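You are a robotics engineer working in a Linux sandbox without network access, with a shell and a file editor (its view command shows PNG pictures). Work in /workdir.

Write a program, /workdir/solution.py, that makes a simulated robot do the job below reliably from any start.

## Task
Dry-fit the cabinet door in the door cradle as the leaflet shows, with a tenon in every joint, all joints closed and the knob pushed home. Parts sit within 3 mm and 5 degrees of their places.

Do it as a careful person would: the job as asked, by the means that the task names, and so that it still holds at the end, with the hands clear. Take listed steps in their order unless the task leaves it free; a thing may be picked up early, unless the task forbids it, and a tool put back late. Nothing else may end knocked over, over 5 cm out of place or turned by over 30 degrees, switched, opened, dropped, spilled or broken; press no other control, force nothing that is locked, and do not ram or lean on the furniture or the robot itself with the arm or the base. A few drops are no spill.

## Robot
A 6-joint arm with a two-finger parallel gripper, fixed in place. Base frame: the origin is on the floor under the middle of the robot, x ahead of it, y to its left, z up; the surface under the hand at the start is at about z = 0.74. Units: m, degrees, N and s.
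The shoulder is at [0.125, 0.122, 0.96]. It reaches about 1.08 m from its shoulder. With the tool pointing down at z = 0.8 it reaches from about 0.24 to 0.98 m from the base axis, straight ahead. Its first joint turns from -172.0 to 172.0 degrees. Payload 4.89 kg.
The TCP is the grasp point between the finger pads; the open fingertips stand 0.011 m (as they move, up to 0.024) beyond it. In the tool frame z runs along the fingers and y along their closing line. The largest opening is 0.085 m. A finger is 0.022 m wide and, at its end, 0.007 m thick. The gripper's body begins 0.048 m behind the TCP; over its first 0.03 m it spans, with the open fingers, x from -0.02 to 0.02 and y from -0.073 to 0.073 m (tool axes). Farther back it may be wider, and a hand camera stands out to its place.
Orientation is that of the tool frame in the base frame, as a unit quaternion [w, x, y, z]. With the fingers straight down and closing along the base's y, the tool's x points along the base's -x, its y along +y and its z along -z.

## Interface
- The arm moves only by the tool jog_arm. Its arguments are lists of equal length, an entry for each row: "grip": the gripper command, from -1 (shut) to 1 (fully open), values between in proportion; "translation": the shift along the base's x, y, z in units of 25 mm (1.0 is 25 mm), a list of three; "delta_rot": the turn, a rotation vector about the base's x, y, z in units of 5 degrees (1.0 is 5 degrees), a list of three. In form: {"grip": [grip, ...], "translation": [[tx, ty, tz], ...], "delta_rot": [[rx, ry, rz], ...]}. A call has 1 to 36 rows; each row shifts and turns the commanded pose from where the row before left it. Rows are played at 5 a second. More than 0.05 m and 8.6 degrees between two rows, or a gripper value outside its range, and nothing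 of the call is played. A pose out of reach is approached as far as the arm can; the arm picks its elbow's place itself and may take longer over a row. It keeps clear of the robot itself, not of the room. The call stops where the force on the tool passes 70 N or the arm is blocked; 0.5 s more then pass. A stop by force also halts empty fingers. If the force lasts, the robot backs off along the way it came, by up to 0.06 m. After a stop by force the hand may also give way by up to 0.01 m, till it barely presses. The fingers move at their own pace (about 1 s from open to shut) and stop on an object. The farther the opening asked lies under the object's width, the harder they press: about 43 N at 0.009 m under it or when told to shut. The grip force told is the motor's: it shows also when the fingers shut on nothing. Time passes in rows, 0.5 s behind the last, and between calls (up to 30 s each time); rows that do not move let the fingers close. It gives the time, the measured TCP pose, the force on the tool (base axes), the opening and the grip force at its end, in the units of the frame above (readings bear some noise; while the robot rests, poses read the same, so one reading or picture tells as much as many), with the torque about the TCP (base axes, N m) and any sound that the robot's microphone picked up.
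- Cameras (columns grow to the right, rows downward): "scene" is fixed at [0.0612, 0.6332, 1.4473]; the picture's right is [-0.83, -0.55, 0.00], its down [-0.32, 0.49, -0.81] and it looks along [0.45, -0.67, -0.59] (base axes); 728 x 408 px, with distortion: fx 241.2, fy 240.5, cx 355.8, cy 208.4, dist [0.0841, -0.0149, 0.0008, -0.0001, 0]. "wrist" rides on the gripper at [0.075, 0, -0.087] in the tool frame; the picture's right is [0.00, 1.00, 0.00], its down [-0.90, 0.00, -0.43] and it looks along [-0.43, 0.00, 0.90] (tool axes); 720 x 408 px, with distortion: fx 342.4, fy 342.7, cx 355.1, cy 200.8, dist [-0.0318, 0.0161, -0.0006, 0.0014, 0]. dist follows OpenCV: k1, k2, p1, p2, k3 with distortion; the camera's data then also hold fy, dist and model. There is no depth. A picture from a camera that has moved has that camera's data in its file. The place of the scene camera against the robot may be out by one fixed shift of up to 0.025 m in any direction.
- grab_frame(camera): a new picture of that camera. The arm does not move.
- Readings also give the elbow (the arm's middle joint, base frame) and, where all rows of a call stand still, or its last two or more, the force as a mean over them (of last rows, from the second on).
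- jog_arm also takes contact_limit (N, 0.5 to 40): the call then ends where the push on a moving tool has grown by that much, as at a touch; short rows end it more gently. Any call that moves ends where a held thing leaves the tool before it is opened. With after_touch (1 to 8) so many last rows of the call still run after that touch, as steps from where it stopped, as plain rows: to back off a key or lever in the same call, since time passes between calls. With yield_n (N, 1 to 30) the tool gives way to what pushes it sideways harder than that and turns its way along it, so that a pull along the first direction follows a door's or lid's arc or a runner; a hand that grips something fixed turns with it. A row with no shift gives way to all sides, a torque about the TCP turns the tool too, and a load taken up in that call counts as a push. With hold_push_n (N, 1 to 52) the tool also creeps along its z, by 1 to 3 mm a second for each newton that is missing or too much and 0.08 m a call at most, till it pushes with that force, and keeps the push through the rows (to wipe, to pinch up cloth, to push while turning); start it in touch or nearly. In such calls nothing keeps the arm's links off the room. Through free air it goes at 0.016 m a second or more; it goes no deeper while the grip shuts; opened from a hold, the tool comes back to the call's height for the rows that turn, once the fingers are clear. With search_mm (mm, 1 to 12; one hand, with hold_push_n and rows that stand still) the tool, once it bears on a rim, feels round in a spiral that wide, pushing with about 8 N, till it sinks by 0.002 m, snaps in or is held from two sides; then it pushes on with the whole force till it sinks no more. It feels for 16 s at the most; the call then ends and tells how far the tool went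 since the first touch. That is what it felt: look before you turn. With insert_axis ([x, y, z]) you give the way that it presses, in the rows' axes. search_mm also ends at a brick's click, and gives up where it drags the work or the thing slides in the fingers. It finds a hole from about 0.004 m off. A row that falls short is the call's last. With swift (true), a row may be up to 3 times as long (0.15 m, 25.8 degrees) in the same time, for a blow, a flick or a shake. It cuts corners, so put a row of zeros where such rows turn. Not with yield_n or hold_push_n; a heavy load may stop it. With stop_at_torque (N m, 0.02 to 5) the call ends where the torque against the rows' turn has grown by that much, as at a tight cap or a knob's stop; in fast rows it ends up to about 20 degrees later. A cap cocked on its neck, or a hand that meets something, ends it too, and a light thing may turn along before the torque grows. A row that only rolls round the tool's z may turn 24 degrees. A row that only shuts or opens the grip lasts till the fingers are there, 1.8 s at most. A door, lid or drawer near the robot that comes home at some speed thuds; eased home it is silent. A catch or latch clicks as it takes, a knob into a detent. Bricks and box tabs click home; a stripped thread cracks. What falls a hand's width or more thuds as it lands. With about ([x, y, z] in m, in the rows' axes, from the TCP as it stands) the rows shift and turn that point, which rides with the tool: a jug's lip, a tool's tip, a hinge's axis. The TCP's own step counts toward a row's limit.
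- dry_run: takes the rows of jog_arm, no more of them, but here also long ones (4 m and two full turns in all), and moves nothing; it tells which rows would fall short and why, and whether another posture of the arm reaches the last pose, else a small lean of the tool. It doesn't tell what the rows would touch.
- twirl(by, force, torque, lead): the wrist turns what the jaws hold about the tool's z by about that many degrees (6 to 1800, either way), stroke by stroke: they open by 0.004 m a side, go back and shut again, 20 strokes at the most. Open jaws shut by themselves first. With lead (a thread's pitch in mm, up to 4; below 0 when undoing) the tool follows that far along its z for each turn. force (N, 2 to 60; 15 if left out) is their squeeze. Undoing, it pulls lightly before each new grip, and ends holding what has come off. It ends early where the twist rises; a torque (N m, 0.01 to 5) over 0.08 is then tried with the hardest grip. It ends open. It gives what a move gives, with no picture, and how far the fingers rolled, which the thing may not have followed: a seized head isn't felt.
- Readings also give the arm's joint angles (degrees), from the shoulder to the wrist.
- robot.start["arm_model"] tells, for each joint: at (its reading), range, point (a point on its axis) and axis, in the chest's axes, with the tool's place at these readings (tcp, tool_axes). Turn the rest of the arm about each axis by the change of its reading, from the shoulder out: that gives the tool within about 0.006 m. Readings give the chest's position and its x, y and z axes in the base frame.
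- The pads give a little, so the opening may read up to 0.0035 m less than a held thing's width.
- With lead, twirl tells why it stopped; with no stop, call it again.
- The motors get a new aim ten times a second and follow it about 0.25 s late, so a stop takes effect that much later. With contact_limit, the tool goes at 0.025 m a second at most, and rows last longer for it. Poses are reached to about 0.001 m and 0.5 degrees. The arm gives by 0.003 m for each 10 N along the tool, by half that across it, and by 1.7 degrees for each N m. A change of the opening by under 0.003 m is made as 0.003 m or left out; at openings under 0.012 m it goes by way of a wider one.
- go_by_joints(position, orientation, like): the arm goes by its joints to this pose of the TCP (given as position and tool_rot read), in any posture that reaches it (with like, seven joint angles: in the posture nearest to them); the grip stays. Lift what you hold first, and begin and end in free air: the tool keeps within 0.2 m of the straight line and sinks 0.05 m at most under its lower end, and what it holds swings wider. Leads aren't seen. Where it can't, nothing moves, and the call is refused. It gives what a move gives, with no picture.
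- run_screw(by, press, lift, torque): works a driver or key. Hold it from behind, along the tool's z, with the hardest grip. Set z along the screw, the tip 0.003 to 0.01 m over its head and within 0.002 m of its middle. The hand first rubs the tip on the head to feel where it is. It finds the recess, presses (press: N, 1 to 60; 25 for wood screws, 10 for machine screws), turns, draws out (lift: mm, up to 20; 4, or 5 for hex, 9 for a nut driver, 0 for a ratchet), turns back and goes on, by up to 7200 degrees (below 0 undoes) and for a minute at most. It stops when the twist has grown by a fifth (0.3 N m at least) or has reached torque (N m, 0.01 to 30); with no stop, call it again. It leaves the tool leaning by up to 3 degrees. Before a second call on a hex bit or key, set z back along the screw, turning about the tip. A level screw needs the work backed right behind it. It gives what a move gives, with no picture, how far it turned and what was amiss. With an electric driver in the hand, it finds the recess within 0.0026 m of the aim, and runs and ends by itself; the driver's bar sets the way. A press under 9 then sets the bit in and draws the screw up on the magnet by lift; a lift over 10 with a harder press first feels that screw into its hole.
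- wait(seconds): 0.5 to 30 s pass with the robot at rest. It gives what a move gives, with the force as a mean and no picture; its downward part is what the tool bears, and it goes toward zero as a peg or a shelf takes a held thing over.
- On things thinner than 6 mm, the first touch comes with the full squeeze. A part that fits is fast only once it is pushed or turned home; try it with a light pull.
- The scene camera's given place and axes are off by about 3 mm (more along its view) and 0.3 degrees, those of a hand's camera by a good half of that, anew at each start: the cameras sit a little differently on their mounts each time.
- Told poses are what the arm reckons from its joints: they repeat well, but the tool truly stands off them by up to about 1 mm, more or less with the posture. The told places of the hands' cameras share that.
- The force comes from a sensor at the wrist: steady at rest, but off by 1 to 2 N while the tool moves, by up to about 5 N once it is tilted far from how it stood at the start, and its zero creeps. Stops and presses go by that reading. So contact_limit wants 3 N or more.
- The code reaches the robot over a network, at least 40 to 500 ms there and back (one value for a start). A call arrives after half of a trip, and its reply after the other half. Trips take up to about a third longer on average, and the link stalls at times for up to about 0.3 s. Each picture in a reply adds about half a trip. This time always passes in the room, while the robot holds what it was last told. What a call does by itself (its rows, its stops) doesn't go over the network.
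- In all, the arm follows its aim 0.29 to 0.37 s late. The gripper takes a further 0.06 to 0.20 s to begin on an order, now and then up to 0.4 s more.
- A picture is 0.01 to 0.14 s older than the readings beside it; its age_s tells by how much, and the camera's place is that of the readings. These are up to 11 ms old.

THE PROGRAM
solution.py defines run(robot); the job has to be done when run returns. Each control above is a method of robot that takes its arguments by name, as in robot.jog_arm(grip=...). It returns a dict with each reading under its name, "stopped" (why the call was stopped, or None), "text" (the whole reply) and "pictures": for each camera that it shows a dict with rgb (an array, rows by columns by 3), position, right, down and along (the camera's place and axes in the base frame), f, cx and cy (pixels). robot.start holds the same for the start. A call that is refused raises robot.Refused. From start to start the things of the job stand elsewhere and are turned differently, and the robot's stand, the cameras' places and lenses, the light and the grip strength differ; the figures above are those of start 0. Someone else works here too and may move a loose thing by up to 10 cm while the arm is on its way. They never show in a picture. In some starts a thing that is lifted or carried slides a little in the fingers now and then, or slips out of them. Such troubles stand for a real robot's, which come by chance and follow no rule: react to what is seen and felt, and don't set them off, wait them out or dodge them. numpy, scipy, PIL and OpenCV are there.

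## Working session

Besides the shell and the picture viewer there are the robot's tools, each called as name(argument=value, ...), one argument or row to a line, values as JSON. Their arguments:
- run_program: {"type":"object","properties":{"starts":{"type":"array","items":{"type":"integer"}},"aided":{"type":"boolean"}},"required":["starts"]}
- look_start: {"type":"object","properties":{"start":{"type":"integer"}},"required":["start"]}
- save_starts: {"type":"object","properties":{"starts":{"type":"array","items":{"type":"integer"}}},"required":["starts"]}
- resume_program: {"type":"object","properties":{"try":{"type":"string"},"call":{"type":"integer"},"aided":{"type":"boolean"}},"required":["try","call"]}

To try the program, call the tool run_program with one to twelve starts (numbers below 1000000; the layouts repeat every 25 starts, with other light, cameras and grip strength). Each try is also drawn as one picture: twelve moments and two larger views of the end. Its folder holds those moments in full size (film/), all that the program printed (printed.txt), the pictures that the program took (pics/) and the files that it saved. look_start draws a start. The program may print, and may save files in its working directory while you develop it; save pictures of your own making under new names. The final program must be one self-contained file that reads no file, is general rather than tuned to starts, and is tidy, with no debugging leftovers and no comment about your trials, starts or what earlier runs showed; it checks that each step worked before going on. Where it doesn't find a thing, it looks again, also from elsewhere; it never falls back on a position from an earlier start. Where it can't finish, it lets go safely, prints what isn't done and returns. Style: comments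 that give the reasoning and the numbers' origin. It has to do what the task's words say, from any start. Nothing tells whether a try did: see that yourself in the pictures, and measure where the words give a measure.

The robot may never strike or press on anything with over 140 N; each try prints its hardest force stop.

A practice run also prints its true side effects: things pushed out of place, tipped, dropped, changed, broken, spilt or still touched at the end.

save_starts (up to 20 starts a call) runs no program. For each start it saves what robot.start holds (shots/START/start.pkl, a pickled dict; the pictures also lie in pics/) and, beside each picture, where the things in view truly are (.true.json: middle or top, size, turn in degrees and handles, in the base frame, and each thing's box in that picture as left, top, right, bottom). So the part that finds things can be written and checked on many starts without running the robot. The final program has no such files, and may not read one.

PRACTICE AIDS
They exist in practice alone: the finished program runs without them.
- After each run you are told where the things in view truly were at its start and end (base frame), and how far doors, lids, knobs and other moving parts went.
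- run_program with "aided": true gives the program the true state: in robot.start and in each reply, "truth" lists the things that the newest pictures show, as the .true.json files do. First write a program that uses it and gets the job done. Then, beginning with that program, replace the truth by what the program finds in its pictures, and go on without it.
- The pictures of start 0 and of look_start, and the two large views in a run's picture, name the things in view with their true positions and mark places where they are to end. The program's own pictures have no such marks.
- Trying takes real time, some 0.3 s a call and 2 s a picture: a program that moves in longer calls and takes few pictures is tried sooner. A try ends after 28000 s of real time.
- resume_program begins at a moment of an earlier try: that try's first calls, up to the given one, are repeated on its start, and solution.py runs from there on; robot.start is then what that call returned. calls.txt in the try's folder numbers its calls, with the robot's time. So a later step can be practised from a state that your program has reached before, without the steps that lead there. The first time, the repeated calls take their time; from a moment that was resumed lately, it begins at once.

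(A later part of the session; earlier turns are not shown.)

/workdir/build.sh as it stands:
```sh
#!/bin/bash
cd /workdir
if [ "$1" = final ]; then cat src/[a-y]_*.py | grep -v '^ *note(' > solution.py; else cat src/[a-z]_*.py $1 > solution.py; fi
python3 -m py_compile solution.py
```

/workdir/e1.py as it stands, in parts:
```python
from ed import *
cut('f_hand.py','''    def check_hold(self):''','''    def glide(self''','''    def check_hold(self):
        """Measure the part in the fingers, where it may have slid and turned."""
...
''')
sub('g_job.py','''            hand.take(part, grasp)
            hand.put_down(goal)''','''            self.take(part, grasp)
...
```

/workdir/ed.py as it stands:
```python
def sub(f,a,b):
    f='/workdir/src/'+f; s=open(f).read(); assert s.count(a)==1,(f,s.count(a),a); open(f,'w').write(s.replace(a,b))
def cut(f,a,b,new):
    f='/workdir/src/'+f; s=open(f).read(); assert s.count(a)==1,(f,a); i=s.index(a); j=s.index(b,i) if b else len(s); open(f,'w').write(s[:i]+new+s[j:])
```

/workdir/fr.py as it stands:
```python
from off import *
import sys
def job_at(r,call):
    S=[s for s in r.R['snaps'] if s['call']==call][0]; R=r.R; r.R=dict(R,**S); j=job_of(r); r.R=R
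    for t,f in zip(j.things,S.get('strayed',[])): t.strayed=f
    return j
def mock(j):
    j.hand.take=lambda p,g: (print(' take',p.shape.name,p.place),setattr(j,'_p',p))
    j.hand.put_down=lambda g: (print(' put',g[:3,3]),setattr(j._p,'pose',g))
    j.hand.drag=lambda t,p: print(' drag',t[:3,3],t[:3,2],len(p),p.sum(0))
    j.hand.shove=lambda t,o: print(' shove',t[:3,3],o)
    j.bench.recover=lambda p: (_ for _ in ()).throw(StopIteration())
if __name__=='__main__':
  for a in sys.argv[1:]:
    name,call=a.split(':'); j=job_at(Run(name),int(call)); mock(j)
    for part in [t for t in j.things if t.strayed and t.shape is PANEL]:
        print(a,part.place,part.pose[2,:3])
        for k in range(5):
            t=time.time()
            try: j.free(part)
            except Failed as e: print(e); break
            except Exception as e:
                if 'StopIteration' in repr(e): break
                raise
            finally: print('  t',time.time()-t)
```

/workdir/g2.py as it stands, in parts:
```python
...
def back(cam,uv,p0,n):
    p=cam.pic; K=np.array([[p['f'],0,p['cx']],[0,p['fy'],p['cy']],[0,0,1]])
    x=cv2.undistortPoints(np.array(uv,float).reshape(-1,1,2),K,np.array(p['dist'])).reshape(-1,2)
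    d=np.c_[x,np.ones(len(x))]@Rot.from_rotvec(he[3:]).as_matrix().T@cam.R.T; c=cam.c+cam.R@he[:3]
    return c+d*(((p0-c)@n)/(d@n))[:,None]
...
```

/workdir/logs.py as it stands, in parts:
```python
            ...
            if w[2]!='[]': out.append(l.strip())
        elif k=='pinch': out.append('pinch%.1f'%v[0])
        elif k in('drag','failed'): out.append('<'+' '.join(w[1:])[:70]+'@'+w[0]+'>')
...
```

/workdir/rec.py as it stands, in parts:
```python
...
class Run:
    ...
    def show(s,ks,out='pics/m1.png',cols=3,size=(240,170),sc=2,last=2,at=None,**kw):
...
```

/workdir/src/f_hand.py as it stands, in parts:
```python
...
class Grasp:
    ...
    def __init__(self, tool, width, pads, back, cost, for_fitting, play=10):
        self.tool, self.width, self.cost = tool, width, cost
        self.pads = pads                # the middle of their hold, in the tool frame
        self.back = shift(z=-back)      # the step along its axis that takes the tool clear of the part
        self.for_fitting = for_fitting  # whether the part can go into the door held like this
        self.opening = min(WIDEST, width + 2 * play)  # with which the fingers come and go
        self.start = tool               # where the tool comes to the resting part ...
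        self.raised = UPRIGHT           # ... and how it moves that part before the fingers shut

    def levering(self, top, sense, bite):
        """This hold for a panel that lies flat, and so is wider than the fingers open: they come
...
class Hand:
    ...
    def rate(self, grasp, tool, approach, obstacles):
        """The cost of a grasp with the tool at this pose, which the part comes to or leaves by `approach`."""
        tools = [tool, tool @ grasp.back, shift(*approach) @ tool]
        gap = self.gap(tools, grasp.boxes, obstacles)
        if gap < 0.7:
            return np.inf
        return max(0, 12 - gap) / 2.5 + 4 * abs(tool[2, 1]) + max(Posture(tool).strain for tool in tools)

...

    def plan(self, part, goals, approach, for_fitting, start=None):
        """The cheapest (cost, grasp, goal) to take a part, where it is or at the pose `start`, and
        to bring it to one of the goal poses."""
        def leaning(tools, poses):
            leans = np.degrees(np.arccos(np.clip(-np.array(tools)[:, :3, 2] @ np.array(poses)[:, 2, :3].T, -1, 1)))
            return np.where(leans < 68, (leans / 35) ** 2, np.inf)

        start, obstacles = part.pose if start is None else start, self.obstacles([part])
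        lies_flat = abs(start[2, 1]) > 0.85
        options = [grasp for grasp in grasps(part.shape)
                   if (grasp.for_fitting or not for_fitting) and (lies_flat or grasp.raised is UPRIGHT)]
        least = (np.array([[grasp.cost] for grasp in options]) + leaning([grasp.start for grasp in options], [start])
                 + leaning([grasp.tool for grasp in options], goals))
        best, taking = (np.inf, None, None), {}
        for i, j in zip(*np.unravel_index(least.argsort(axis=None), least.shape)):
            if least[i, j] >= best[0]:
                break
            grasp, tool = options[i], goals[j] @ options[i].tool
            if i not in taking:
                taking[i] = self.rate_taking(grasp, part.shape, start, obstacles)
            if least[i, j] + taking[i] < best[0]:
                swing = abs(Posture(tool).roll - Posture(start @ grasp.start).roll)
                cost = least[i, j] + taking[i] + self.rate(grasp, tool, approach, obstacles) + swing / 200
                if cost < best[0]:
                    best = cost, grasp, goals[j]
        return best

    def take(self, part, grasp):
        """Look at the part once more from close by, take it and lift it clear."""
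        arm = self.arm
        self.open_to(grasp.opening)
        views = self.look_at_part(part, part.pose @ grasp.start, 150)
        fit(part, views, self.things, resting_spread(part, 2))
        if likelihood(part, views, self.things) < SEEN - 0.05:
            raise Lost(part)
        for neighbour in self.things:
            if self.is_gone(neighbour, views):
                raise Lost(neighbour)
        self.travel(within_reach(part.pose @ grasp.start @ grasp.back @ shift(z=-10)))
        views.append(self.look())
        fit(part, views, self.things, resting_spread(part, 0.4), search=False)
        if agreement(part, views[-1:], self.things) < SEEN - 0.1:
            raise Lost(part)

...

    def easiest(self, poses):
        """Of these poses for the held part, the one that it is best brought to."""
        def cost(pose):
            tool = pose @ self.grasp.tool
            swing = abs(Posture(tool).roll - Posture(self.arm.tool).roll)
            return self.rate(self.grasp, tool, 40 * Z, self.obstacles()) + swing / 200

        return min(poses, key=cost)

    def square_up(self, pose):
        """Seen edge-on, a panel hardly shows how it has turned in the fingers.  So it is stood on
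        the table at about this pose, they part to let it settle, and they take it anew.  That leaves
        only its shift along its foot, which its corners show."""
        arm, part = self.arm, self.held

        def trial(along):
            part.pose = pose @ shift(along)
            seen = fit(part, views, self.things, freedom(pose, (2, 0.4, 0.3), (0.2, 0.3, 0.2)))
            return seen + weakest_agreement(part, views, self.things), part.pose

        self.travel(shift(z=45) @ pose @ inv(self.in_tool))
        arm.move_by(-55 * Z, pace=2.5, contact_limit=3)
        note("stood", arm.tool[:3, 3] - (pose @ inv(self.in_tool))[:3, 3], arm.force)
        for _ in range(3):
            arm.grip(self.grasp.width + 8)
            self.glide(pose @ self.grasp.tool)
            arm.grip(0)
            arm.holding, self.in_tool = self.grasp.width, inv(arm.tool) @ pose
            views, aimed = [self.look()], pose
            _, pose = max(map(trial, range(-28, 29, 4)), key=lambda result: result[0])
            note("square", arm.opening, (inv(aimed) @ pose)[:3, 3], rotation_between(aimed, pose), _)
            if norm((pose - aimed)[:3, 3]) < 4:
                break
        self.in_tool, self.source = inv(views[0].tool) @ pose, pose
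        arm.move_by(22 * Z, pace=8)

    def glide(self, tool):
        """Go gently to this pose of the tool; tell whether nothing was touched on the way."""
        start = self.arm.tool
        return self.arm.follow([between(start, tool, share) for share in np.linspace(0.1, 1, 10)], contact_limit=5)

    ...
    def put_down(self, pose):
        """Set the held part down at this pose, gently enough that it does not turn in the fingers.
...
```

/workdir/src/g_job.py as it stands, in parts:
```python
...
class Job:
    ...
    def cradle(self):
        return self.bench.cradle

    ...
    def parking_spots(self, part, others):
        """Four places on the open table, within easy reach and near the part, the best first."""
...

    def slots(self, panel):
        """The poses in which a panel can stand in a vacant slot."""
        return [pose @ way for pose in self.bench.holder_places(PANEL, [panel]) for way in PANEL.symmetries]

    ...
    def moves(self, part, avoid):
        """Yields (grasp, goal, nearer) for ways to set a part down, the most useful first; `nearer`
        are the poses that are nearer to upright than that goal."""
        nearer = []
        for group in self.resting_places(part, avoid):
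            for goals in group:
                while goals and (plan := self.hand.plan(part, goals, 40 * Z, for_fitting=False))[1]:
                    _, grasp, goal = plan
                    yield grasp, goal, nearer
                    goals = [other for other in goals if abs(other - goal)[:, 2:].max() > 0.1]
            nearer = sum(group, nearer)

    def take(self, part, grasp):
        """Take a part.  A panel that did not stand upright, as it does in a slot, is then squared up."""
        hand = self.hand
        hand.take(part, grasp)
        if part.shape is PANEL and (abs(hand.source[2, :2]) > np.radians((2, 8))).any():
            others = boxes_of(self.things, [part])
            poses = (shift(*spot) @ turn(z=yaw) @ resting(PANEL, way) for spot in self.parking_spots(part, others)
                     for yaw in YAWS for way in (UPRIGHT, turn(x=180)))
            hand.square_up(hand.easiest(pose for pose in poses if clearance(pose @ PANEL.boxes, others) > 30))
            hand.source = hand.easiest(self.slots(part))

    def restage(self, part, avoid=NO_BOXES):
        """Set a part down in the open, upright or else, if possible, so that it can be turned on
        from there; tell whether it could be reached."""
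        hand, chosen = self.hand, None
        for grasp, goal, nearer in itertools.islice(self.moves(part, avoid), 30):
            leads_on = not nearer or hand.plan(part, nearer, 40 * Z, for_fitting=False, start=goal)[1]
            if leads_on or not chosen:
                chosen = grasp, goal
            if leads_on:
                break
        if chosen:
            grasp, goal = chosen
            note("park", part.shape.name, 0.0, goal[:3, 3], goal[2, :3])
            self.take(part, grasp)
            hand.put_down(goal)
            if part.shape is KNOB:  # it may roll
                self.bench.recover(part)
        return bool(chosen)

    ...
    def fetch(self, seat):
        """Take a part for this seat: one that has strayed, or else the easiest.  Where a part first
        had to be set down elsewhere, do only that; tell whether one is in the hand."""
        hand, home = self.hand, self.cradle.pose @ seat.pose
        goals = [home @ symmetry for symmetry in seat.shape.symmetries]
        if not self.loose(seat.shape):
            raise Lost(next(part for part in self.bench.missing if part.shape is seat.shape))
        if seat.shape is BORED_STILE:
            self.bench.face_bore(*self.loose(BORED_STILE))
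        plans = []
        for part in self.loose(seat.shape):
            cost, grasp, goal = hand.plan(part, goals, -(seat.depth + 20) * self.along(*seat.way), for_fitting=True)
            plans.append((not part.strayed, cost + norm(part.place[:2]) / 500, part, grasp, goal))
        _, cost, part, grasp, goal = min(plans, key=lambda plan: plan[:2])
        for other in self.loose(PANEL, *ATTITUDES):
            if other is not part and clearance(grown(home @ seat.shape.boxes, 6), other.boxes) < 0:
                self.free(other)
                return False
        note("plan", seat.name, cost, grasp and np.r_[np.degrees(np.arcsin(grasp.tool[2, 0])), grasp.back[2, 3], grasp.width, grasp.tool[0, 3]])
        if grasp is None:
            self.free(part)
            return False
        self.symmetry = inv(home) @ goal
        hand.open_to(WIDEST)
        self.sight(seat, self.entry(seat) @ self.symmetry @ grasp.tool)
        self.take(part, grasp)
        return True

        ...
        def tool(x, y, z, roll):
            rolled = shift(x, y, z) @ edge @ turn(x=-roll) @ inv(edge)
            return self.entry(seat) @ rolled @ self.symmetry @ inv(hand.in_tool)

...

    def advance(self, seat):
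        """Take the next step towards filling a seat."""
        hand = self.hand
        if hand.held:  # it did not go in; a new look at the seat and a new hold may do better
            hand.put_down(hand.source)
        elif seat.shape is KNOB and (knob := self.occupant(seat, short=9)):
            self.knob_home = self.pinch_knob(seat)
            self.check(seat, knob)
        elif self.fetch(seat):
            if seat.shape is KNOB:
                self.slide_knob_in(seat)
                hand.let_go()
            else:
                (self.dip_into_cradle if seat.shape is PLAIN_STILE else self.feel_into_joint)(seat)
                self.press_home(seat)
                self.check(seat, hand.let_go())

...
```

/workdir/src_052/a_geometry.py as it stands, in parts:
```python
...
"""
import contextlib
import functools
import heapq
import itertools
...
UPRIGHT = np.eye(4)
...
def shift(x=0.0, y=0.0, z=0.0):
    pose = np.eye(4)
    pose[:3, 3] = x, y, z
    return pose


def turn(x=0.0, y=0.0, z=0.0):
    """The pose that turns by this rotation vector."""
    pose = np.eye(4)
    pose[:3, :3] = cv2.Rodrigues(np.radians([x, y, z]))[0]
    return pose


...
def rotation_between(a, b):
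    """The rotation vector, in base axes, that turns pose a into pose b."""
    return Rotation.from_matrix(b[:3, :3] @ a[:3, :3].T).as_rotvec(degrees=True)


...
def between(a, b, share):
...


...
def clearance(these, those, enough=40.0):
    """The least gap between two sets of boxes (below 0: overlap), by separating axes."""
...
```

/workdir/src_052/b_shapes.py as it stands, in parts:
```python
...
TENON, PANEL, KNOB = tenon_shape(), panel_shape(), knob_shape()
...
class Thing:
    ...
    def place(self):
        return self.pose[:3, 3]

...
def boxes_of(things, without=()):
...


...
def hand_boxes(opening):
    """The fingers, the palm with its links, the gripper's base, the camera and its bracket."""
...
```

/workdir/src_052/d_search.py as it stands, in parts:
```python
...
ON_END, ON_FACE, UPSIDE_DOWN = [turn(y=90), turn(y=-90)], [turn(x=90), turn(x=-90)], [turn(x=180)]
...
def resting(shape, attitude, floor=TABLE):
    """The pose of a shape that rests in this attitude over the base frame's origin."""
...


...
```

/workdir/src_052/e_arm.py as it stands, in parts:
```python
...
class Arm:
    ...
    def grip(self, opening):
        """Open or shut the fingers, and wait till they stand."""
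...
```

```bash
cd /workdir && cat > e2.py <<'E'
from ed import *
sub('a_geometry.py','import contextlib\n','import contextlib\nimport copy\n')
sub('f_hand.py','''        self.raised = UPRIGHT           # ... and how it moves that part before the fingers shut
''','''        self.raised = UPRIGHT           # ... and how it moves that part before the fingers shut
        self.stopover = None            # (grasp, pose) with which the part is first stood on the table
''')
sub('f_hand.py','''    def plan(self, part, goals, approach, for_fitting, start=None):
        """The cheapest (cost, grasp, goal) to take a part, where it is or at the pose `start`, and
        to bring it to one of the goal poses."""''','''    def plan(self, part, goals, approach, for_fitting, start=None, after=None):
        """The cheapest (cost, grasp, goal) to take a part, where it is or at the pose `start`, and
        to bring it to one of the goal poses.  `after` is a grasp from which the fingers come to this."""''')
sub('f_hand.py','''                   if (grasp.for_fitting or not for_fitting) and (lies_flat or grasp.raised is UPRIGHT)]''',
'''                   if (grasp.for_fitting or not for_fitting) and (lies_flat or grasp.raised is UPRIGHT)
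                   and (not after or grasp.tool[:3, 1] @ after.tool[:3, 1] > 0.5)]''')
sub('f_hand.py','''        """Look at the part once more from close by, take it and lift it clear."""
        arm = self.arm
''','''        """Look at the part once more from close by, take it and lift it clear."""
        if grasp.stopover:
            first, pose = grasp.stopover
            self.take(part, first)
            self.square_up(pose, grasp)
            return
        arm = self.arm
''')
cut('f_hand.py','''    def easiest(self, poses):''','''    def square_up(self''','')
sub('f_hand.py','''    def square_up(self, pose):
        """Seen edge-on, a panel hardly shows how it has turned in the fingers.  So it is stood on
        the table at about this pose, they part to let it settle, and they take it anew.  That leaves
        only its shift along its foot, which its corners show."""''','''    def square_up(self, pose, grasp):
        """Seen edge-on, a panel hardly shows how it has turned in the fingers.  So it is stood on
        the table at about this pose, they part to let it settle, and they move on to this grasp.
        That leaves only its shift along its foot, which its corners show."""''')
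sub('f_hand.py','''            arm.grip(self.grasp.width + 8)
            self.glide(pose @ self.grasp.tool)
            arm.grip(0)
            arm.holding, self.in_tool = self.grasp.width, inv(arm.tool) @ pose''','''            arm.grip(grasp.width + 8)
            self.glide(pose @ grasp.tool)
            arm.grip(0)
            arm.holding, self.grasp, self.in_tool = grasp.width, grasp, inv(arm.tool) @ pose''')
cut('g_job.py','''    def take(self, part, grasp):''','''    def restage(self''','')
sub('g_job.py','''            self.take(part, grasp)
            hand.put_down(goal)''','''            hand.take(part, grasp)
            hand.put_down(goal)''')
sub('g_job.py','''        self.take(part, grasp)
        return True''','''        hand.take(part, grasp)
        return True''')
sub('g_job.py','''    def slots(self, panel):''','''    def plan(self, part, goals, approach, for_fitting):
        """The hand's plan.  A panel that is more askew than it can be in a slot goes by way of the
        open table, to be squared up there."""
        hand = self.hand
        if part.shape is not PANEL or (abs(part.pose[2, :2]) < np.radians((2, 8))).all():
            return hand.plan(part, goals, approach, for_fitting)
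        others = boxes_of(self.things, [part])
        poses = (shift(*spot) @ turn(z=yaw) @ resting(PANEL, way) for spot in self.parking_spots(part, others)
                 for yaw in YAWS for way in (UPRIGHT, *UPSIDE_DOWN))
        poses = [pose for pose in poses if clearance(pose @ PANEL.boxes, others) > 30]
        cost, first, pose = hand.plan(part, poses, 40 * Z, for_fitting=False)
        if not first:
            return cost, None, None
        more, grasp, goal = hand.plan(part, goals, approach, for_fitting=True, start=pose, after=first)
        if grasp := copy.copy(grasp):
            grasp.stopover = first, pose
        return cost + more, grasp, goal

    def slots(self, panel):''')
sub('g_job.py','''(plan := self.hand.plan(part, goals, 40 * Z, for_fitting=False))[1]''','''(plan := self.plan(part, goals, 40 * Z, for_fitting=False))[1]''')
sub('g_job.py','''cost, grasp, goal = hand.plan(part, goals, -(seat.depth''','''cost, grasp, goal = self.plan(part, goals, -(seat.depth''')
sub('g_job.py','''            hand.put_down(hand.source)
        elif''','''            self.put_back()
        elif''')
sub('g_job.py','''            if hand.held:
                hand.put_down(hand.source)''','''            if hand.held:
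                self.put_back()''')
sub('g_job.py','''    def advance(self, seat):''','''    def put_back(self):
        """Set the held part down where it was taken; a panel goes into a slot, where it cannot fall."""
        hand, obstacles = self.hand, self.hand.obstacles()
        slots = self.slots(hand.held) if hand.held.shape is PANEL else []
        slots = [pose for pose in slots if hand.rate(hand.grasp, pose @ hand.grasp.tool, 40 * Z, obstacles) < np.inf]
        hand.put_down(min(slots, key=lambda pose: norm(pose - hand.source), default=hand.source))

    def advance(self, seat):''')
E
python3 e2.py && ./build.sh && cat cov.sh gym.py | head -120
```

```text
export OMP_NUM_THREADS=1 OPENBLAS_NUM_THREADS=1
timeout 560 python3 cov.py "$1" panel > cov_p.txt 2>&1 &
timeout 560 python3 cov.py "$2" rail,tenon,stile,knob > cov_r.txt 2>&1; wait
cut -d' ' -f2 cov_p.txt | sort | uniq -c;  cut -d' ' -f2 cov_r.txt | sort | uniq -c; grep -hv OK cov_p.txt cov_r.txt | cut -c1-170


def gyms(robot,shapes,**k):
    j=Job(robot); j.bench.find_everything()
    for n,shape in enumerate(shapes):
        try: gym(robot,[shape],j,seed=n,**k)
        except Failed as e:
            note('failed FAIL',e,[f.name for f in _tb.extract_tb(e.__traceback__)][-3:])
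            if j.hand.held: return
            for t in j.things: t.strayed=False
def gym(robot,shapes,j=None,drop0=True,lo=0.1,hi=0.55,seed=0):
    if j is None: j=Job(robot); j.bench.find_everything()
    hand=j.hand
    rng=np.random.default_rng(int(abs(j.cradle.place[1])*1000+1000*robot.start['pictures']['wrist']['f'])%2**31+seed)
    for n,shape in enumerate(shapes):
        seat=[s for s in j.seats if s.shape is shape][0]; home=j.cradle.pose@seat.pose
        goals=[home@s for s in shape.symmetries]; way=-(seat.depth+20)*j.along(*seat.way)
        def best():
            ps=[(not p.strayed,*hand.plan(p,goals,way,True),p) for p in j.loose(shape)]
            return min(ps,key=lambda t:t[:2])
        note('plan gym',shape.name,0.0); drop=drop0 or n>0
        for k in range(7):
            _SNAPS.append(_snap(j))
            try:
                _,cost,grasp,goal,part=best()
                if grasp is None: j.free(part); continue
                hand.take(part,grasp)
                if drop:
                    drop=False; _ARMED[0]=rng.uniform(lo,hi); hand.travel(shift(*way)@shift(z=20)@goal@inv(hand.in_tool))
                hand.travel(shift(*way)@shift(z=20)@goal@inv(hand.in_tool)); hand.check_hold(); note('failed READY',k)
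                if shape is PANEL: src=[g for g in j.resting_places(part,NO_BOXES)[0][0] if Posture(g@inv(hand.in_tool)).possible and (g@inv(hand.in_tool))[2,2]<-0.3][0]
                else: src=hand.source
                hand.put_down(src); part.strayed=False; break
            except Slipped:
                part=hand.drop_load(); note('fell',part.shape.name,part.place); j.arm.move_by(40*Z); j.bench.recover(part)
            except Lost as lost:
                note('lost',lost.part.shape.name,lost.part.place); j.bench.recover(lost.part)
        else: note('failed GIVEUP'); return
```

```bash
cd /workdir && cat cov.py; cat inj.py
```

```text
# planner coverage for dropped parts: python3 cov.py seed n shapes
from fr import *
from scipy.optimize import minimize
RUNS=[os.path.basename(d) for d in sorted(glob.glob('runs/0*')) if os.path.basename(d)[:3] in('030','031','042','043') and os.path.exists(d+'/rec.pkl')]
def settle(part,things,rng):
    rel=Relief([t for t in things if t is not part]); pts=np.vstack(part.shape.bodies)[::7] if part.shape is KNOB else np.vstack([box_edges(part.shape.boxes[0],3)[:,:3],(np.mgrid[-1:1:9j,-1:1:2j,-1:1:9j].reshape(3,-1).T*part.shape.half)])
    p=rel.drop(part.pose[None],pts)[0]
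    for sc in (8,5,3,2,1,0.5,0.25):
        for _ in range(3):
            c=np.array([p]+[nudged(p,np.r_[rng.normal(size=2)*sc/3,0,rng.normal(size=2)*sc,0]) for _ in range(60)]); c=rel.drop(c,pts); p=c[(c[:,2,3]+0.25*norm(c[:,:2,3]-p[:2,3],axis=1)).argmin()]
    up=p[:3,abs(p[2,:3]).argmax()]
    if abs(up[2])>0.998 and part.shape is not KNOB: p=rel.drop(nudged(p,np.r_[0,0,0,righting(up*np.sign(up[2]))])[None],pts)[0]
    part.pose=p
def scene(seed,kinds):
    rng=np.random.default_rng(seed)
    while True:
        r=Run(RUNS[rng.integers(len(RUNS))]); k=rng.integers(14)
        S=[s for s in r.R['snaps'] if sum(i is not None for i in s['seats'])==k]
        if not S: continue
        j=job_at(r,S[0]['call']); seat=j.seats[k]
        if seat.shape.name.split()[-1] in kinds and not any(t.strayed for t in j.things): break
    L=j.loose(seat.shape); part=L[rng.integers(len(L))]; home=j.cradle.pose@seat.pose
    share=rng.uniform(0,1)*(rng.random()>0.4); xy=part.place[:2]+share*(home[:2,3]-part.place[:2])+rng.normal(size=2)*35
    att=turn(y=72) if part.shape is KNOB else turn(x=90)
    part.pose=shift(*xy,800)@turn(z=rng.uniform(0,360))@att; part.strayed=True; settle(part,j.things,rng)
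    return j,seat,part,rng,r
def attempt(j,seat,part,rng):
    acts=[]; st={}
    def take(p,g):
        st['p']=p
        if g.raised is not UPRIGHT: acts.append('lever%d'%g.opening)
    def put(g): st['p'].pose=g; acts.append('put'+('' if st['p'] is part else ':'+st['p'].shape.name[-4:]))
    j.hand.take=take; j.hand.put_down=put
    j.hand.drag=lambda t,p,*a: acts.append('drag%d'%len(p)); j.hand.shove=lambda t,o: acts.append('shove')
    def rec(p):
        if p.shape is not KNOB and not (p.shape is PANEL and p.place[2]<TABLE+5): settle(p,j.things,rng)
    j.bench.recover=rec; j.sight=lambda *a:None; j.hand.open_to=lambda o:None; j.bench.face_bore=lambda s:None
    for n in range(9):
        try:
            if j.fetch(seat): return 'OK',acts
        except Failed as e: return 'FAIL',acts
    return 'LOOP',acts
if __name__=='__main__':
    seeds=eval(sys.argv[1])
    for seed in seeds:
        j,seat,part,rng,r=scene(seed,sys.argv[2].split(',')); p0=part.pose; t=time.time()
        res,acts=attempt(j,seat,part,rng)
        print(seed,res,r.d[-11:],seat.name,p0[:3,3].round(),apply(inv(bench_frame(j.cradle)),p0[:3,3])[:2].round(),'tilt %.0f'%np.degrees(np.arccos(min(1,abs(p0[2,:3]).max()))),acts,'%.0fs'%(time.time()-t),flush=True)
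_R=[]
def INJECT(job,seat):
    if not _R: _R.append(np.random.default_rng(int(abs(job.cradle.place[1])*1000)))
    u,share=_R[0].random(2)
    p={TENON:0.25*('upper' in seat.name),PANEL:0.25,END_RAIL:0.3,TWIN_RAIL:0.3,PLAIN_STILE:0.0,BORED_STILE:0.5,KNOB:0.0}[seat.shape]
    return 0.25+0.65*share if u<p else None
```

```bash
cd /workdir && python3 - <<'E'
from ed import *
sub('g_job.py','''        cost, first, pose = hand.plan(part, poses, 40 * Z, for_fitting=False)
        if not first:
            return cost, None, None
''','''        cost, first, pose = hand.plan(part, poses or [part.pose], 40 * Z, for_fitting=False)
        if not (poses and first):
            return np.inf, None, None
''')
s=open('cov.py').read()
s=s.replace("""        if g.raised is not UPRIGHT: acts.append('lever%d'%g.opening)""","""        if g.stopover:
            f,pose=g.stopover; a,b=pose@f.tool,pose@g.tool
            gap=min(clearance(between(a,b,s)@hand_boxes(14)[[0,1,2,5,6,7,10,11,12,13]],pose@shift(x)@PANEL.boxes) for s in np.linspace(0,1,6) for x in (-15,0,15))
            room=j.hand.gap([between(a,b,s) for s in np.linspace(0,1,6)],hand_boxes(14),j.hand.obstacles([p]))
            acts.append('sq %s b%d turn%d move%d gap%.0f room%.0f lean%d'%('L'*(f.raised is not UPRIGHT),-f.back[2,3],norm(rotation_between(a,b)),norm((a-b)[:3,3]),gap,room,np.degrees(np.arccos(-b[2,2]))))""")
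open('cov.py','w').write(s)
E
export OMP_NUM_THREADS=1 OPENBLAS_NUM_THREADS=1; (timeout 400 python3 cov.py "range(0,30)" panel > cov_a.txt 2>&1 & timeout 400 python3 cov.py "range(30,60)" panel > cov_b.txt 2>&1; wait); cat cov_a.txt cov_b.txt | sed -E 's/ [^ ]*start[0-9]+ (first|last) panel \[[^]]*\]//' | cut -c1-140; grep -v OK cov_p.txt | cut -c1-100
```

```text
0 OK [-255.   52.] tilt 45 ['sq  b57 turn29 move3 gap4 room31 lean0'] 2s
1 OK [-313.  140.] tilt 0 ['drag25', 'drag27', 'sq L b62 turn22 move37 gap4 room40 lean0'] 6s
2 OK [-359.  130.] tilt 16 ['shove', 'sq L b42 turn45 move54 gap4 room40 lean0'] 3s
3 OK [-303.    3.] tilt 0 ['drag19', 'drag26', 'sq L b59 turn7 move34 gap4 room40 lean0'] 6s
4 OK [-126.   86.] tilt 21 ['sq L b35 turn22 move48 gap4 room40 lean0'] 1s
5 OK [-300.   95.] tilt 32 ['sq  b51 turn0 move35 gap4 room40 lean0'] 2s
6 OK [-334.   79.] tilt 13 ['sq  b34 turn44 move26 gap4 room40 lean0'] 2s
7 OK [-24. -69.] tilt 28 ['sq L b50 turn60 move56 gap4 room20 lean0'] 1s
8 OK [-90.  75.] tilt 37 ['sq  b29 turn60 move55 gap4 room40 lean0'] 1s
9 OK [-29.  -4.] tilt 18 ['sq L b59 turn7 move36 gap4 room40 lean0'] 0s
10 OK [-281.   87.] tilt 15 ['drag2', 'drag16', 'drag27', 'drag15', 'sq L b62 turn22 move37 gap4 room40 lean0'] 11s
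11 OK [-328.    7.] tilt 0 ['sq L b34 turn7 move45 gap4 room40 lean0'] 1s
12 OK [-285.  109.] tilt 41 ['sq  b69 turn45 move45 gap-4 room40 lean0'] 1s
13 OK [-269.   55.] tilt 37 ['sq  b40 turn22 move16 gap4 room40 lean0'] 1s
14 OK [-161.   66.] tilt 24 ['sq L b58 turn44 move42 gap4 room40 lean0'] 1s
15 OK [-225.  129.] tilt 11 ['shove', 'drag65', 'sq L b59 turn7 move34 gap4 room40 lean0'] 5s
16 OK [-283.  105.] tilt 15 ['shove', 'drag10', 'drag30', 'sq L b46 turn14 move40 gap4 room40 lean0'] 8s
17 OK [-313.  125.] tilt 42 ['shove', 'sq L b34 turn14 move26 gap4 room40 lean0'] 3s
18 OK [-303.   33.] tilt 0 ['drag29', 'drag15', 'sq L b59 turn7 move34 gap4 room40 lean0'] 5s
19 OK [-95.  36.] tilt 25 ['sq  b39 turn37 move60 gap4 room40 lean0'] 1s
20 OK [-308.  -22.] tilt 0 ['sq L b34 turn7 move25 gap4 room40 lean0'] 1s
21 OK [-272.   58.] tilt 0 ['drag29', 'drag28', 'sq L b59 turn7 move34 gap4 room40 lean0'] 5s
22 OK [-387.   43.] tilt 15 ['sq  b69 turn44 move4 gap4 room24 lean0'] 0s
23 OK [-221.   80.] tilt 13 ['drag28', 'drag29', 'sq L b46 turn14 move15 gap4 room40 lean0'] 5s
24 OK [-121.   44.] tilt 29 ['sq  b37 turn7 move39 gap4 room34 lean0'] 1s
25 OK [-334.   97.] tilt 0 ['drag16', 'drag25', 'sq L b62 turn22 move33 gap4 room40 lean0'] 5s
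26 OK [-301.  141.] tilt 15 ['sq L b48 turn67 move43 gap4 room40 lean0'] 1s
27 OK [-253.   -0.] tilt 0 ['sq L b34 turn14 move47 gap4 room37 lean0'] 1s
28 OK [-214.   87.] tilt 13 ['sq L b35 turn67 move64 gap4 room40 lean0'] 1s
29 FAIL [-349.   79.] tilt 0 [] 2s
30 OK [-281.   68.] tilt 15 ['drag41', 'drag15', 'sq L b59 turn7 move34 gap4 room40 lean0'] 6s
31 OK [36. 37.] tilt 37 ['sq  b38 turn14 move36 gap4 room40 lean0'] 1s
32 OK [-344.   23.] tilt 40 ['sq  b79 turn37 move44 gap-6 room40 lean0'] 1s
33 OK [-234.   79.] tilt 15 ['drag32', 'drag28', 'sq L b59 turn7 move34 gap4 room40 lean0'] 5s
34 OK [-62.   6.] tilt 0 ['sq L b62 turn22 move3 gap4 room40 lean0'] 3s
35 OK [-241.   35.] tilt 0 ['sq L b34 turn0 move24 gap4 room40 lean0'] 1s
36 OK [-364.  127.] tilt 17 ['shove', 'drag10', 'drag27', 'sq L b70 turn37 move39 gap4 room40 lean0'] 7s
37 OK [-230.   -4.] tilt 6 ['sq L b45 turn7 move14 gap4 room40 lean0'] 1s
38 OK [-391.  137.] tilt 14 ['sq L b42 turn45 move61 gap4 room31 lean0'] 1s
39 OK [-277.   77.] tilt 17 ['drag41', 'drag15', 'sq L b46 turn14 move15 gap4 room40 lean0'] 6s
40 OK [-253.   27.] tilt 0 ['sq L b34 turn0 move43 gap4 room40 lean0'] 1s
41 OK [ 49. -41.] tilt 43 ['shove', 'drag6', 'sq L b46 turn14 move40 gap4 room40 lean0'] 4s
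42 OK [-80.   4.] tilt 0 ['sq L b59 turn7 move34 gap4 room40 lean0'] 3s
43 OK [-216.  101.] tilt 12 ['shove', 'sq  b31 turn52 move62 gap4 room39 lean0'] 3s
44 OK [-309.   67.] tilt 0 ['drag23', 'drag29', 'sq L b62 turn22 move37 gap4 room40 lean0'] 6s
45 OK [-286.   86.] tilt 0 ['sq L b34 turn0 move24 gap4 room40 lean0'] 1s
46 OK [-335.   68.] tilt 0 ['drag25', 'drag15', 'sq L b59 turn7 move36 gap4 room40 lean0'] 5s
47 OK [-170.   17.] tilt 25 ['sq  b45 turn37 move15 gap4 room40 lean0'] 0s
48 OK [-92.  74.] tilt 17 ['shove', 'sq L b59 turn7 move36 gap4 room40 lean0'] 3s
49 FAIL [-135.   88.] tilt 21 ['shove'] 5s
50 OK [-92.  59.] tilt 42 ['sq  b37 turn7 move39 gap4 room40 lean0'] 1s
51 OK [-383.   74.] tilt 18 ['shove', 'drag11', 'drag24', 'sq L b59 turn7 move34 gap4 room40 lean0'] 6s
52 OK [-374.   80.] tilt 0 ['drag26', 'drag14', 'sq L b59 turn7 move34 gap4 room40 lean0'] 4s
53 OK [-309.   54.] tilt 0 ['drag24', 'drag17', 'sq L b46 turn14 move15 gap4 room40 lean0'] 5s
54 OK [-333.  149.] tilt 13 ['shove', 'put:tile', 'drag76', 'drag6', 'sq L b59 turn7 move34 gap4 room40 lean0'] 11s
55 OK [-249.   76.] tilt 0 ['sq L b34 turn7 move25 gap4 room40 lean0'] 1s
56 OK [-281.  -38.] tilt 0 ['drag19', 'drag22', 'sq L b59 turn0 move35 gap4 room40 lean0'] 6s
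57 FAIL [-216.   -2.] tilt 18 ['shove', 'drag2'] 14s
58 OK [-364.   -3.] tilt 14 ['shove', 'drag10', 'drag18', 'sq L b62 turn22 move37 gap4 room40 lean0'] 6s
59 OK [-381.  -21.] tilt 0 ['drag14', 'drag15', 'sq L b60 turn14 move34 gap4 room40 lean0'] 6s
10 FAIL 031_start53 first panel [947. 231. 762.] [-281.   87.] tilt 15 [] 1s
16 FAIL 030_start35 last panel [865. 182. 763.] [-283.  105.] tilt 15 ['shove'] 2s
23 FAIL 031_start59 last panel [789. 222. 760.] [-221.   80.] tilt 13 [] 1s
28 FAIL 031_start58 first panel [897. 165. 760.] [-214.   87.] tilt 13 ['drag6', 'drag6'] 8s
29 FAIL 031_start53 first panel [939. 299. 767.] [-349.   79.] tilt 0 [] 1s
33 FAIL 031_start59 first panel [788. 234. 763.] [-234.   79.] tilt 15 [] 1s
49 FAIL 030_start35 first panel [847.  34. 760.] [-135.   88.] tilt 21 ['shove'] 3s
51 FAIL 042_start29 last panel [834. 334. 766.] [-383.   74.] tilt 18 [] 0s
54 FAIL 031_start58 first panel [960. 284. 761.] [-333.  149.] tilt 13 ['shove'] 2s
57 FAIL 031_start53 first panel [858. 166. 762.] [-216.   -2.] tilt 18 ['shove', 'drag2'] 9s
```

```bash
cd /workdir && cat > inj2.py <<'E'
_R=[]
def INJECT(job,seat):
    if not _R: _R.append(np.random.default_rng(int(abs(job.cradle.place[1])*1000)))
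    u,share=_R[0].random(2)
    p={PANEL:0.8}.get(seat.shape,0)
    return 0.1+0.6*share if u<p else None
E
./build.sh inj2.py
```

```text
(no output)
```

run_program(
  starts=[102,103,104,105,106],
  aided=true,
)

```text
start 102: the program ran to its end; ended at 2481 s after 1581 calls; force stops 0; side effects: none; picture: runs/055_start102/film.png
truly, at the start (base frame, m): plain door stile middle [0.749, -0.058, 0.762], turned -90.0 degrees; bored door stile middle [0.651, 0.016, 0.762], turned 83.0 degrees; door end rail middle [0.74, 0.379, 0.795], turned 167.0 degrees; beech tenon middle [0.817, -0.295, 0.772], turned -112.0 degrees; beech tenon middle [0.845, -0.375, 0.772], turned -112.0 degrees; twin-grooved rail middle [0.754, 0.152, 0.795], turned 167.0 degrees; beech tenon middle [0.794, -0.355, 0.772], turned -112.0 degrees; beech tenon middle [0.92, -0.336, 0.772], turned -112.0 degrees; door end rail middle [0.617, 0.214, 0.795], turned -20.0 degrees; beech tenon middle [0.868, -0.315, 0.772], turned -112.0 degrees; beech tenon middle [0.896, -0.395, 0.772], turned -112.0 degrees; walnut door panel middle [0.86, 0.25, 0.81], turned -90.0 degrees; walnut door panel middle [0.92, 0.25, 0.81], turned -90.0 degrees; walnut door knob middle [0.652, -0.285, 0.76], turned 52.0 degrees
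truly, at the end (base frame, m): plain door stile middle [0.86, -0.049, 0.774], turned -90.0 degrees; bored door stile middle [0.86, -0.048, 0.93], turned -90.0 degrees; door end rail middle [0.86, -0.175, 0.852], turned 89.0 degrees; twin-grooved rail middle [0.86, -0.049, 0.852], turned 90.0 degrees; door end rail middle [0.86, 0.079, 0.852], turned -90.0 degrees; walnut door panel middle [0.86, 0.015, 0.851], turned 90.0 degrees; walnut door panel middle [0.86, -0.112, 0.851], turned -90.0 degrees; walnut door knob middle [0.844, -0.049, 0.937], turned 92.0 degrees
The door is fitted together and the knob is home.
cpu 217 MB 485 seats 14

start 103: the program ran to its end; ended at 1114 s after 683 calls; force stops 0; side effects: none; picture: runs/055_start103/film.png
truly, at the start (base frame, m): plain door stile middle [0.785, -0.103, 0.762], turned -86.0 degrees; bored door stile middle [0.642, -0.149, 0.762], turned -91.0 degrees; door end rail middle [0.765, 0.369, 0.795], turned -97.0 degrees; beech tenon middle [0.767, -0.369, 0.772], turned -75.0 degrees; beech tenon middle [0.837, -0.417, 0.772], turned -75.0 degrees; twin-grooved rail middle [0.971, 0.379, 0.795], turned -109.0 degrees; beech tenon middle [0.783, -0.431, 0.772], turned -75.0 degrees; beech tenon middle [0.873, -0.341, 0.772], turned -75.0 degrees; door end rail middle [0.679, 0.068, 0.795], turned -9.0 degrees; beech tenon middle [0.82, -0.355, 0.772], turned -75.0 degrees; beech tenon middle [0.89, -0.403, 0.772], turned -75.0 degrees; walnut door panel middle [0.869, 0.293, 0.81], turned -83.0 degrees; walnut door panel middle [0.929, 0.301, 0.81], turned -83.0 degrees; walnut door knob middle [0.723, -0.231, 0.76], turned 120.0 degrees
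truly, at the end (base frame, m): plain door stile middle [0.86, -0.049, 0.774], turned -90.0 degrees; bored door stile middle [0.642, -0.149, 0.762], turned -91.0 degrees; door end rail middle [0.86, -0.176, 0.852], turned 90.0 degrees; beech tenon middle [0.837, -0.417, 0.772], turned -76.0 degrees; twin-grooved rail middle [0.859, -0.05, 0.852], turned -90.0 degrees; beech tenon middle [0.873, -0.341, 0.772], turned -75.0 degrees; door end rail middle [0.86, 0.078, 0.852], turned -90.0 degrees; beech tenon middle [0.89, -0.403, 0.772], turned -75.0 degrees; walnut door panel middle [0.865, 0.181, 0.743], turned -87.0 degrees; walnut door panel middle [0.929, 0.301, 0.81], turned -83.0 degrees; walnut door knob middle [0.723, -0.231, 0.76], turned 120.0 degrees
Stopped: the panel cannot be reached.  Not in place: first panel, last panel, first upper tenon, middle upper tenon, last upper tenon, bored stile, knob
cpu 83 MB 349 seats 7

start 104: the program ran to its end; ended at 1646 s after 1195 calls; force stops 0; side effects: none; picture: runs/055_start104/film.png
truly, at the start (base frame, m): plain door stile middle [0.633, -0.087, 0.762], turned 73.0 degrees; bored door stile middle [0.89, -0.211, 0.762], turned -84.0 degrees; door end rail middle [0.631, 0.132, 0.795], turned -78.0 degrees; beech tenon middle [0.657, -0.341, 0.772], turned -85.0 degrees; beech tenon middle [0.718, -0.4, 0.772], turned -85.0 degrees; twin-grooved rail middle [0.92, -0.018, 0.795], turned 19.0 degrees; beech tenon middle [0.663, -0.405, 0.772], turned -85.0 degrees; beech tenon middle [0.767, -0.331, 0.772], turned -85.0 degrees; door end rail middle [0.536, 0.14, 0.795], turned -3.0 degrees; beech tenon middle [0.712, -0.336, 0.772], turned -85.0 degrees; beech tenon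 middle [0.773, -0.395, 0.772], turned -85.0 degrees; walnut door panel middle [0.82, 0.263, 0.81], turned -69.0 degrees; walnut door panel middle [0.876, 0.284, 0.81], turned -69.0 degrees; walnut door knob middle [0.877, -0.472, 0.76], turned 149.0 degrees; tenon block middle [0.685, -0.371, 0.752], turned -85.0 degrees
truly, at the end (base frame, m): plain door stile middle [0.76, -0.05, 0.774], turned 90.0 degrees; bored door stile middle [0.761, -0.05, 0.93], turned -90.0 degrees; door end rail middle [0.761, 0.077, 0.852], turned -91.0 degrees; twin-grooved rail middle [0.761, -0.05, 0.852], turned 90.0 degrees; door end rail middle [0.76, -0.178, 0.852], turned 91.0 degrees; walnut door panel middle [0.76, 0.014, 0.851], turned -90.0 degrees; walnut door panel middle [0.76, -0.114, 0.851], turned -90.0 degrees; walnut door knob middle [0.744, -0.05, 0.938], turned -90.0 degrees
The door is fitted together and the knob is home.
cpu 95 MB 519 seats 14

start 105: the program ran to its end; ended at 2796 s after 1458 calls; force stops 0; side effects: none; picture: runs/055_start105/film.png
truly, at the start (base frame, m): plain door stile middle [0.73, -0.157, 0.762], turned -84.0 degrees; bored door stile middle [0.653, -0.15, 0.762], turned -95.0 degrees; door end rail middle [0.655, 0.043, 0.795], turned 129.0 degrees; beech tenon middle [0.858, -0.342, 0.772], turned -83.0 degrees; beech tenon middle [0.921, -0.399, 0.772], turned -83.0 degrees; twin-grooved rail middle [0.947, 0.061, 0.795], turned -83.0 degrees; beech tenon middle [0.866, -0.406, 0.772], turned -83.0 degrees; beech tenon middle [0.967, -0.328, 0.772], turned -83.0 degrees; door end rail middle [0.762, 0.11, 0.795], turned 25.0 degrees; beech tenon middle [0.913, -0.335, 0.772], turned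 -83.0 degrees; beech tenon middle [0.975, -0.392, 0.772], turned -83.0 degrees; walnut door panel middle [0.895, 0.174, 0.81], turned -99.0 degrees; walnut door panel middle [0.954, 0.165, 0.81], turned -99.0 degrees; walnut door knob middle [0.662, -0.374, 0.76], turned 123.0 degrees
truly, at the end (base frame, m): plain door stile middle [0.861, -0.1, 0.774], turned -90.0 degrees; bored door stile middle [0.653, -0.15, 0.762], turned -95.0 degrees; door end rail middle [0.86, 0.027, 0.852], turned -90.0 degrees; beech tenon middle [0.921, -0.399, 0.772], turned -83.0 degrees; twin-grooved rail middle [0.861, -0.099, 0.852], turned -90.0 degrees; beech tenon middle [0.967, -0.328, 0.772], turned -83.0 degrees; door end rail middle [0.86, -0.226, 0.852], turned 90.0 degrees; beech tenon middle [0.975, -0.392, 0.772], turned -83.0 degrees; walnut door panel middle [0.779, 0.215, 0.767], turned -106.0 degrees; walnut door panel middle [0.952, 0.167, 0.81], turned -106.0 degrees; walnut door knob middle [0.662, -0.374, 0.76], turned 123.0 degrees
Stopped: the first panel could not be put in.  Not in place: first panel, last panel, first upper tenon, middle upper tenon, last upper tenon, bored stile, knob
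cpu 356 MB 352 seats 7

start 106: the program ran to its end; ended at 1506 s after 963 calls; force stops 0; side effects: none; picture: runs/055_start106/film.png
truly, at the start (base frame, m): plain door stile middle [0.654, 0.028, 0.762], turned -94.0 degrees; bored door stile middle [0.534, -0.026, 0.762], turned -88.0 degrees; door end rail middle [0.53, 0.316, 0.795], turned 177.0 degrees; beech tenon middle [0.796, -0.284, 0.772], turned -95.0 degrees; beech tenon middle [0.845, -0.353, 0.772], turned -95.0 degrees; twin-grooved rail middle [0.861, 0.132, 0.795], turned -148.0 degrees; beech tenon middle [0.79, -0.347, 0.772], turned -95.0 degrees; beech tenon middle [0.906, -0.294, 0.772], turned -95.0 degrees; door end rail middle [0.907, 0.283, 0.795], turned 54.0 degrees; beech tenon middle [0.851, -0.289, 0.772], turned -95.0 degrees; beech tenon middle [0.899, -0.358, 0.772], turned -95.0 degrees; walnut door panel middle [0.76, 0.3, 0.81], turned -90.0 degrees; walnut door panel middle [0.82, 0.3, 0.81], turned -90.0 degrees; walnut door knob middle [0.636, -0.344, 0.76], turned 137.0 degrees
truly, at the end (base frame, m): plain door stile middle [0.759, 0.001, 0.774], turned -90.0 degrees; bored door stile middle [0.76, 0.001, 0.93], turned -90.0 degrees; door end rail middle [0.759, 0.127, 0.852], turned -90.0 degrees; twin-grooved rail middle [0.76, 0.001, 0.852], turned -90.0 degrees; door end rail middle [0.759, -0.127, 0.852], turned 91.0 degrees; walnut door panel middle [0.76, 0.064, 0.851], turned -90.0 degrees; walnut door panel middle [0.759, -0.063, 0.851], turned -90.0 degrees; walnut door knob middle [0.743, 0.001, 0.937], turned 76.0 degrees
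The door is fitted together and the knob is home.
cpu 50 MB 318 seats 14
```

```bash
cd /workdir; sed -i "s/        elif k=='pinch'/        elif k=='square': out.append('Q(%.0f s%.2f)'%(v[1],v[-1]))\n        elif k=='pinch'/" logs.py; python3 logs.py 055 | sed -E 's/\|ps.*\|lr [^|]*//'
```

```text
102 |fp <fell@532> <found 713,51,743 up 0.0 1.0 0.0 s0.67 @569>|fp! <park c0 up 0 0 1> h <found 690,421,759 up 0.0 0.0 1.0 s0.93 @636>|fp! <drag panel inf 0 0 0 37 [-105.08 -290.06 -0.15]@636> <found 609,-236,743 up 0.0 -1.0 0.0 s0.80 @684>|fp Q(5 s1.46) Q(0 s1.54) hd0|lp <fell@806> <found 804,246,767 up -0.0 1.0 0.0 s0.68 @842>|lp! <park c0 up 0 0 1> h|lp! <drag panel inf 0 0 0 17 [-109.91 -150.07 -0.11]@883> <found 720,161,758 up -0.3 0.9 0.0 s0.67 @928>|lp! <drag shove panel -0.40 0 -90 [-129.99 -1.97 0.00]@928> <found 720,161,758 up -0.3 0.9 0.0 s0.69 @972>|lp! <drag panel inf 0 0 0 9 [-29.96 -70.02 -0.04]@972> <found 721,157,757 up 0.3 -1.0 0.0 s0.69 @1017>|lp! <drag shove panel 0 0 -60 [-129.99 -1.58 0.00]@1017> <found 653,142,743 up 0.0 1.0 -0.0 s0.81 @1062>|lp! <drag panel inf 0 0 0 7 [-44.96 -50.03 -0.04]@1062> <found 611,94,743 up 0.0 1.0 -0.0 s0.82 @1106>|lp Q(-1 s1.47) hd0|fut hd0|mut! <park c0 up 0 0 1> h|mut hd1|lut! <park c0 up 0 0 1> h|lut hd1|bs hd-1|k h ppppinch46.1
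103 |fp <fell@639> <found 864,180,744 up 0.0 1.0 0.0 s0.85 @681>|fp! <failed seat)@681>
104 |fp <fell@556>|fp hd0|lp hd1|fut hd1|mut hd-1|lut hd-0|bs hd-1|k <lost@974> <found 944,-450,751 up -0.9 0.0 0.3 s0.73 @1009>|k! <park c0 up -1 0 0> h <found 593,-205,751 up -0.9 0.0 0.3 s0.72 @1075>|k h ppppppppppppppinch45.2
105 |fp <fell@536> <found 776,180,767 up 0.0 1.0 0.0 s0.75 @576>|fp! <drag panel inf 0 0 0 19 [0.13 170.00 -0.03]@576> <found 777,195,767 up 0.0 -1.0 -0.0 s0.79 @624>|fp! <drag panel inf 0 0 0 17 [20.11 149.99 -0.08]@624> <found 777,196,767 up -0.0 1.0 0.0 s0.76 @672>|fp! <drag panel inf 0 0 0 18 [0.12 160.00 -0.03]@672> <found 777,197,767 up -0.0 1.0 -0.0 s0.74 @720>|fp! <drag panel inf 0 0 0 18 [0.12 160.00 -0.03]@720> <found 777,198,767 up 0.0 1.0 0.0 s0.78 @766>|fp! <drag panel inf 0 0 0 17 [20.11 149.99 -0.08]@766> <found 777,199,767 up 0.0 1.0 0.0 s0.78 @811>|fp! <drag panel inf 0 0 0 18 [0.12 160.00 -0.03]@811> <found 777,200,768 up -0.0 -1.0 0.0 s0.76 @857>|fp! <drag panel inf 0 0 0 18 [0.12 160.00 -0.03]@857> <found 777,202,767 up 0.0 1.0 0.0 s0.77 @903>|fp! <drag panel inf 0 0 0 18 [0.12 160.00 -0.03]@903> <found 778,202,767 up 0.0 -1.0 0.0 s0.73 @950>|fp! <drag panel inf 0 0 0 17 [20.11 149.99 -0.08]@950> <found 778,203,767 up 0.0 1.0 -0.0 s0.72 @996>|fp! <drag panel inf 0 0 0 18 [0.12 160.00 -0.03]@996> <found 778,205,767 up 0.0 -1.0 0.0 s0.80 @1042>|fp! <drag panel inf 0 0 0 17 [20.11 149.99 -0.08]@1042> <found 778,206,767 up 0.0 -1.0 0.0 s0.78 @1087>|fp! <drag panel inf 0 0 0 18 [0.12 160.00 -0.03]@1087> <found 778,206,767 up 0.0 -1.0 0.0 s0.77 @1133>|fp! <drag panel inf 0 0 0 18 [0.12 160.00 -0.03]@1133> <found 778,207,767 up -0.0 -1.0 -0.0 s0.79 @1180>|fp! <drag panel inf 0 0 0 18 [0.12 160.00 -0.03]@1180> <found 778,208,767 up -0.0 1.0 -0.0 s0.77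 @1226>|fp! <drag panel inf 0 0 0 18 [0.12 160.00 -0.03]@1226> <found 778,208,767 up -0.0 -1.0 -0.0 s0.79 @1272>|fp! <drag panel inf 0 0 0 18 [0.12 160.00 -0.03]@1272> <found 778,210,767 up 0.0 1.0 0.0 s0.78 @1318>|fp! <drag panel inf 0 0 0 18 [0.12 160.00 -0.03]@1318> <found 778,211,767 up 0.0 1.0 0.0 s0.81 @1364>|fp! <drag panel inf 0 0 0 18 [0.12 160.00 -0.03]@1364> <found 779,214,767 up -0.0 1.0 -0.0 s0.77 @1410>|fp! <drag panel inf 0 0 0 18 [0.12 160.00 -0.03]@1410> <found 779,215,767 up -0.0 1.0 -0.0 s0.76 @1456> <failed Traceback (most recent call last):@1456>
106 |fp hd-0|lp hd-0|fut hd0|mut hd-0|lut hd0|bs hd-1|k h pppppppinch45.1
```

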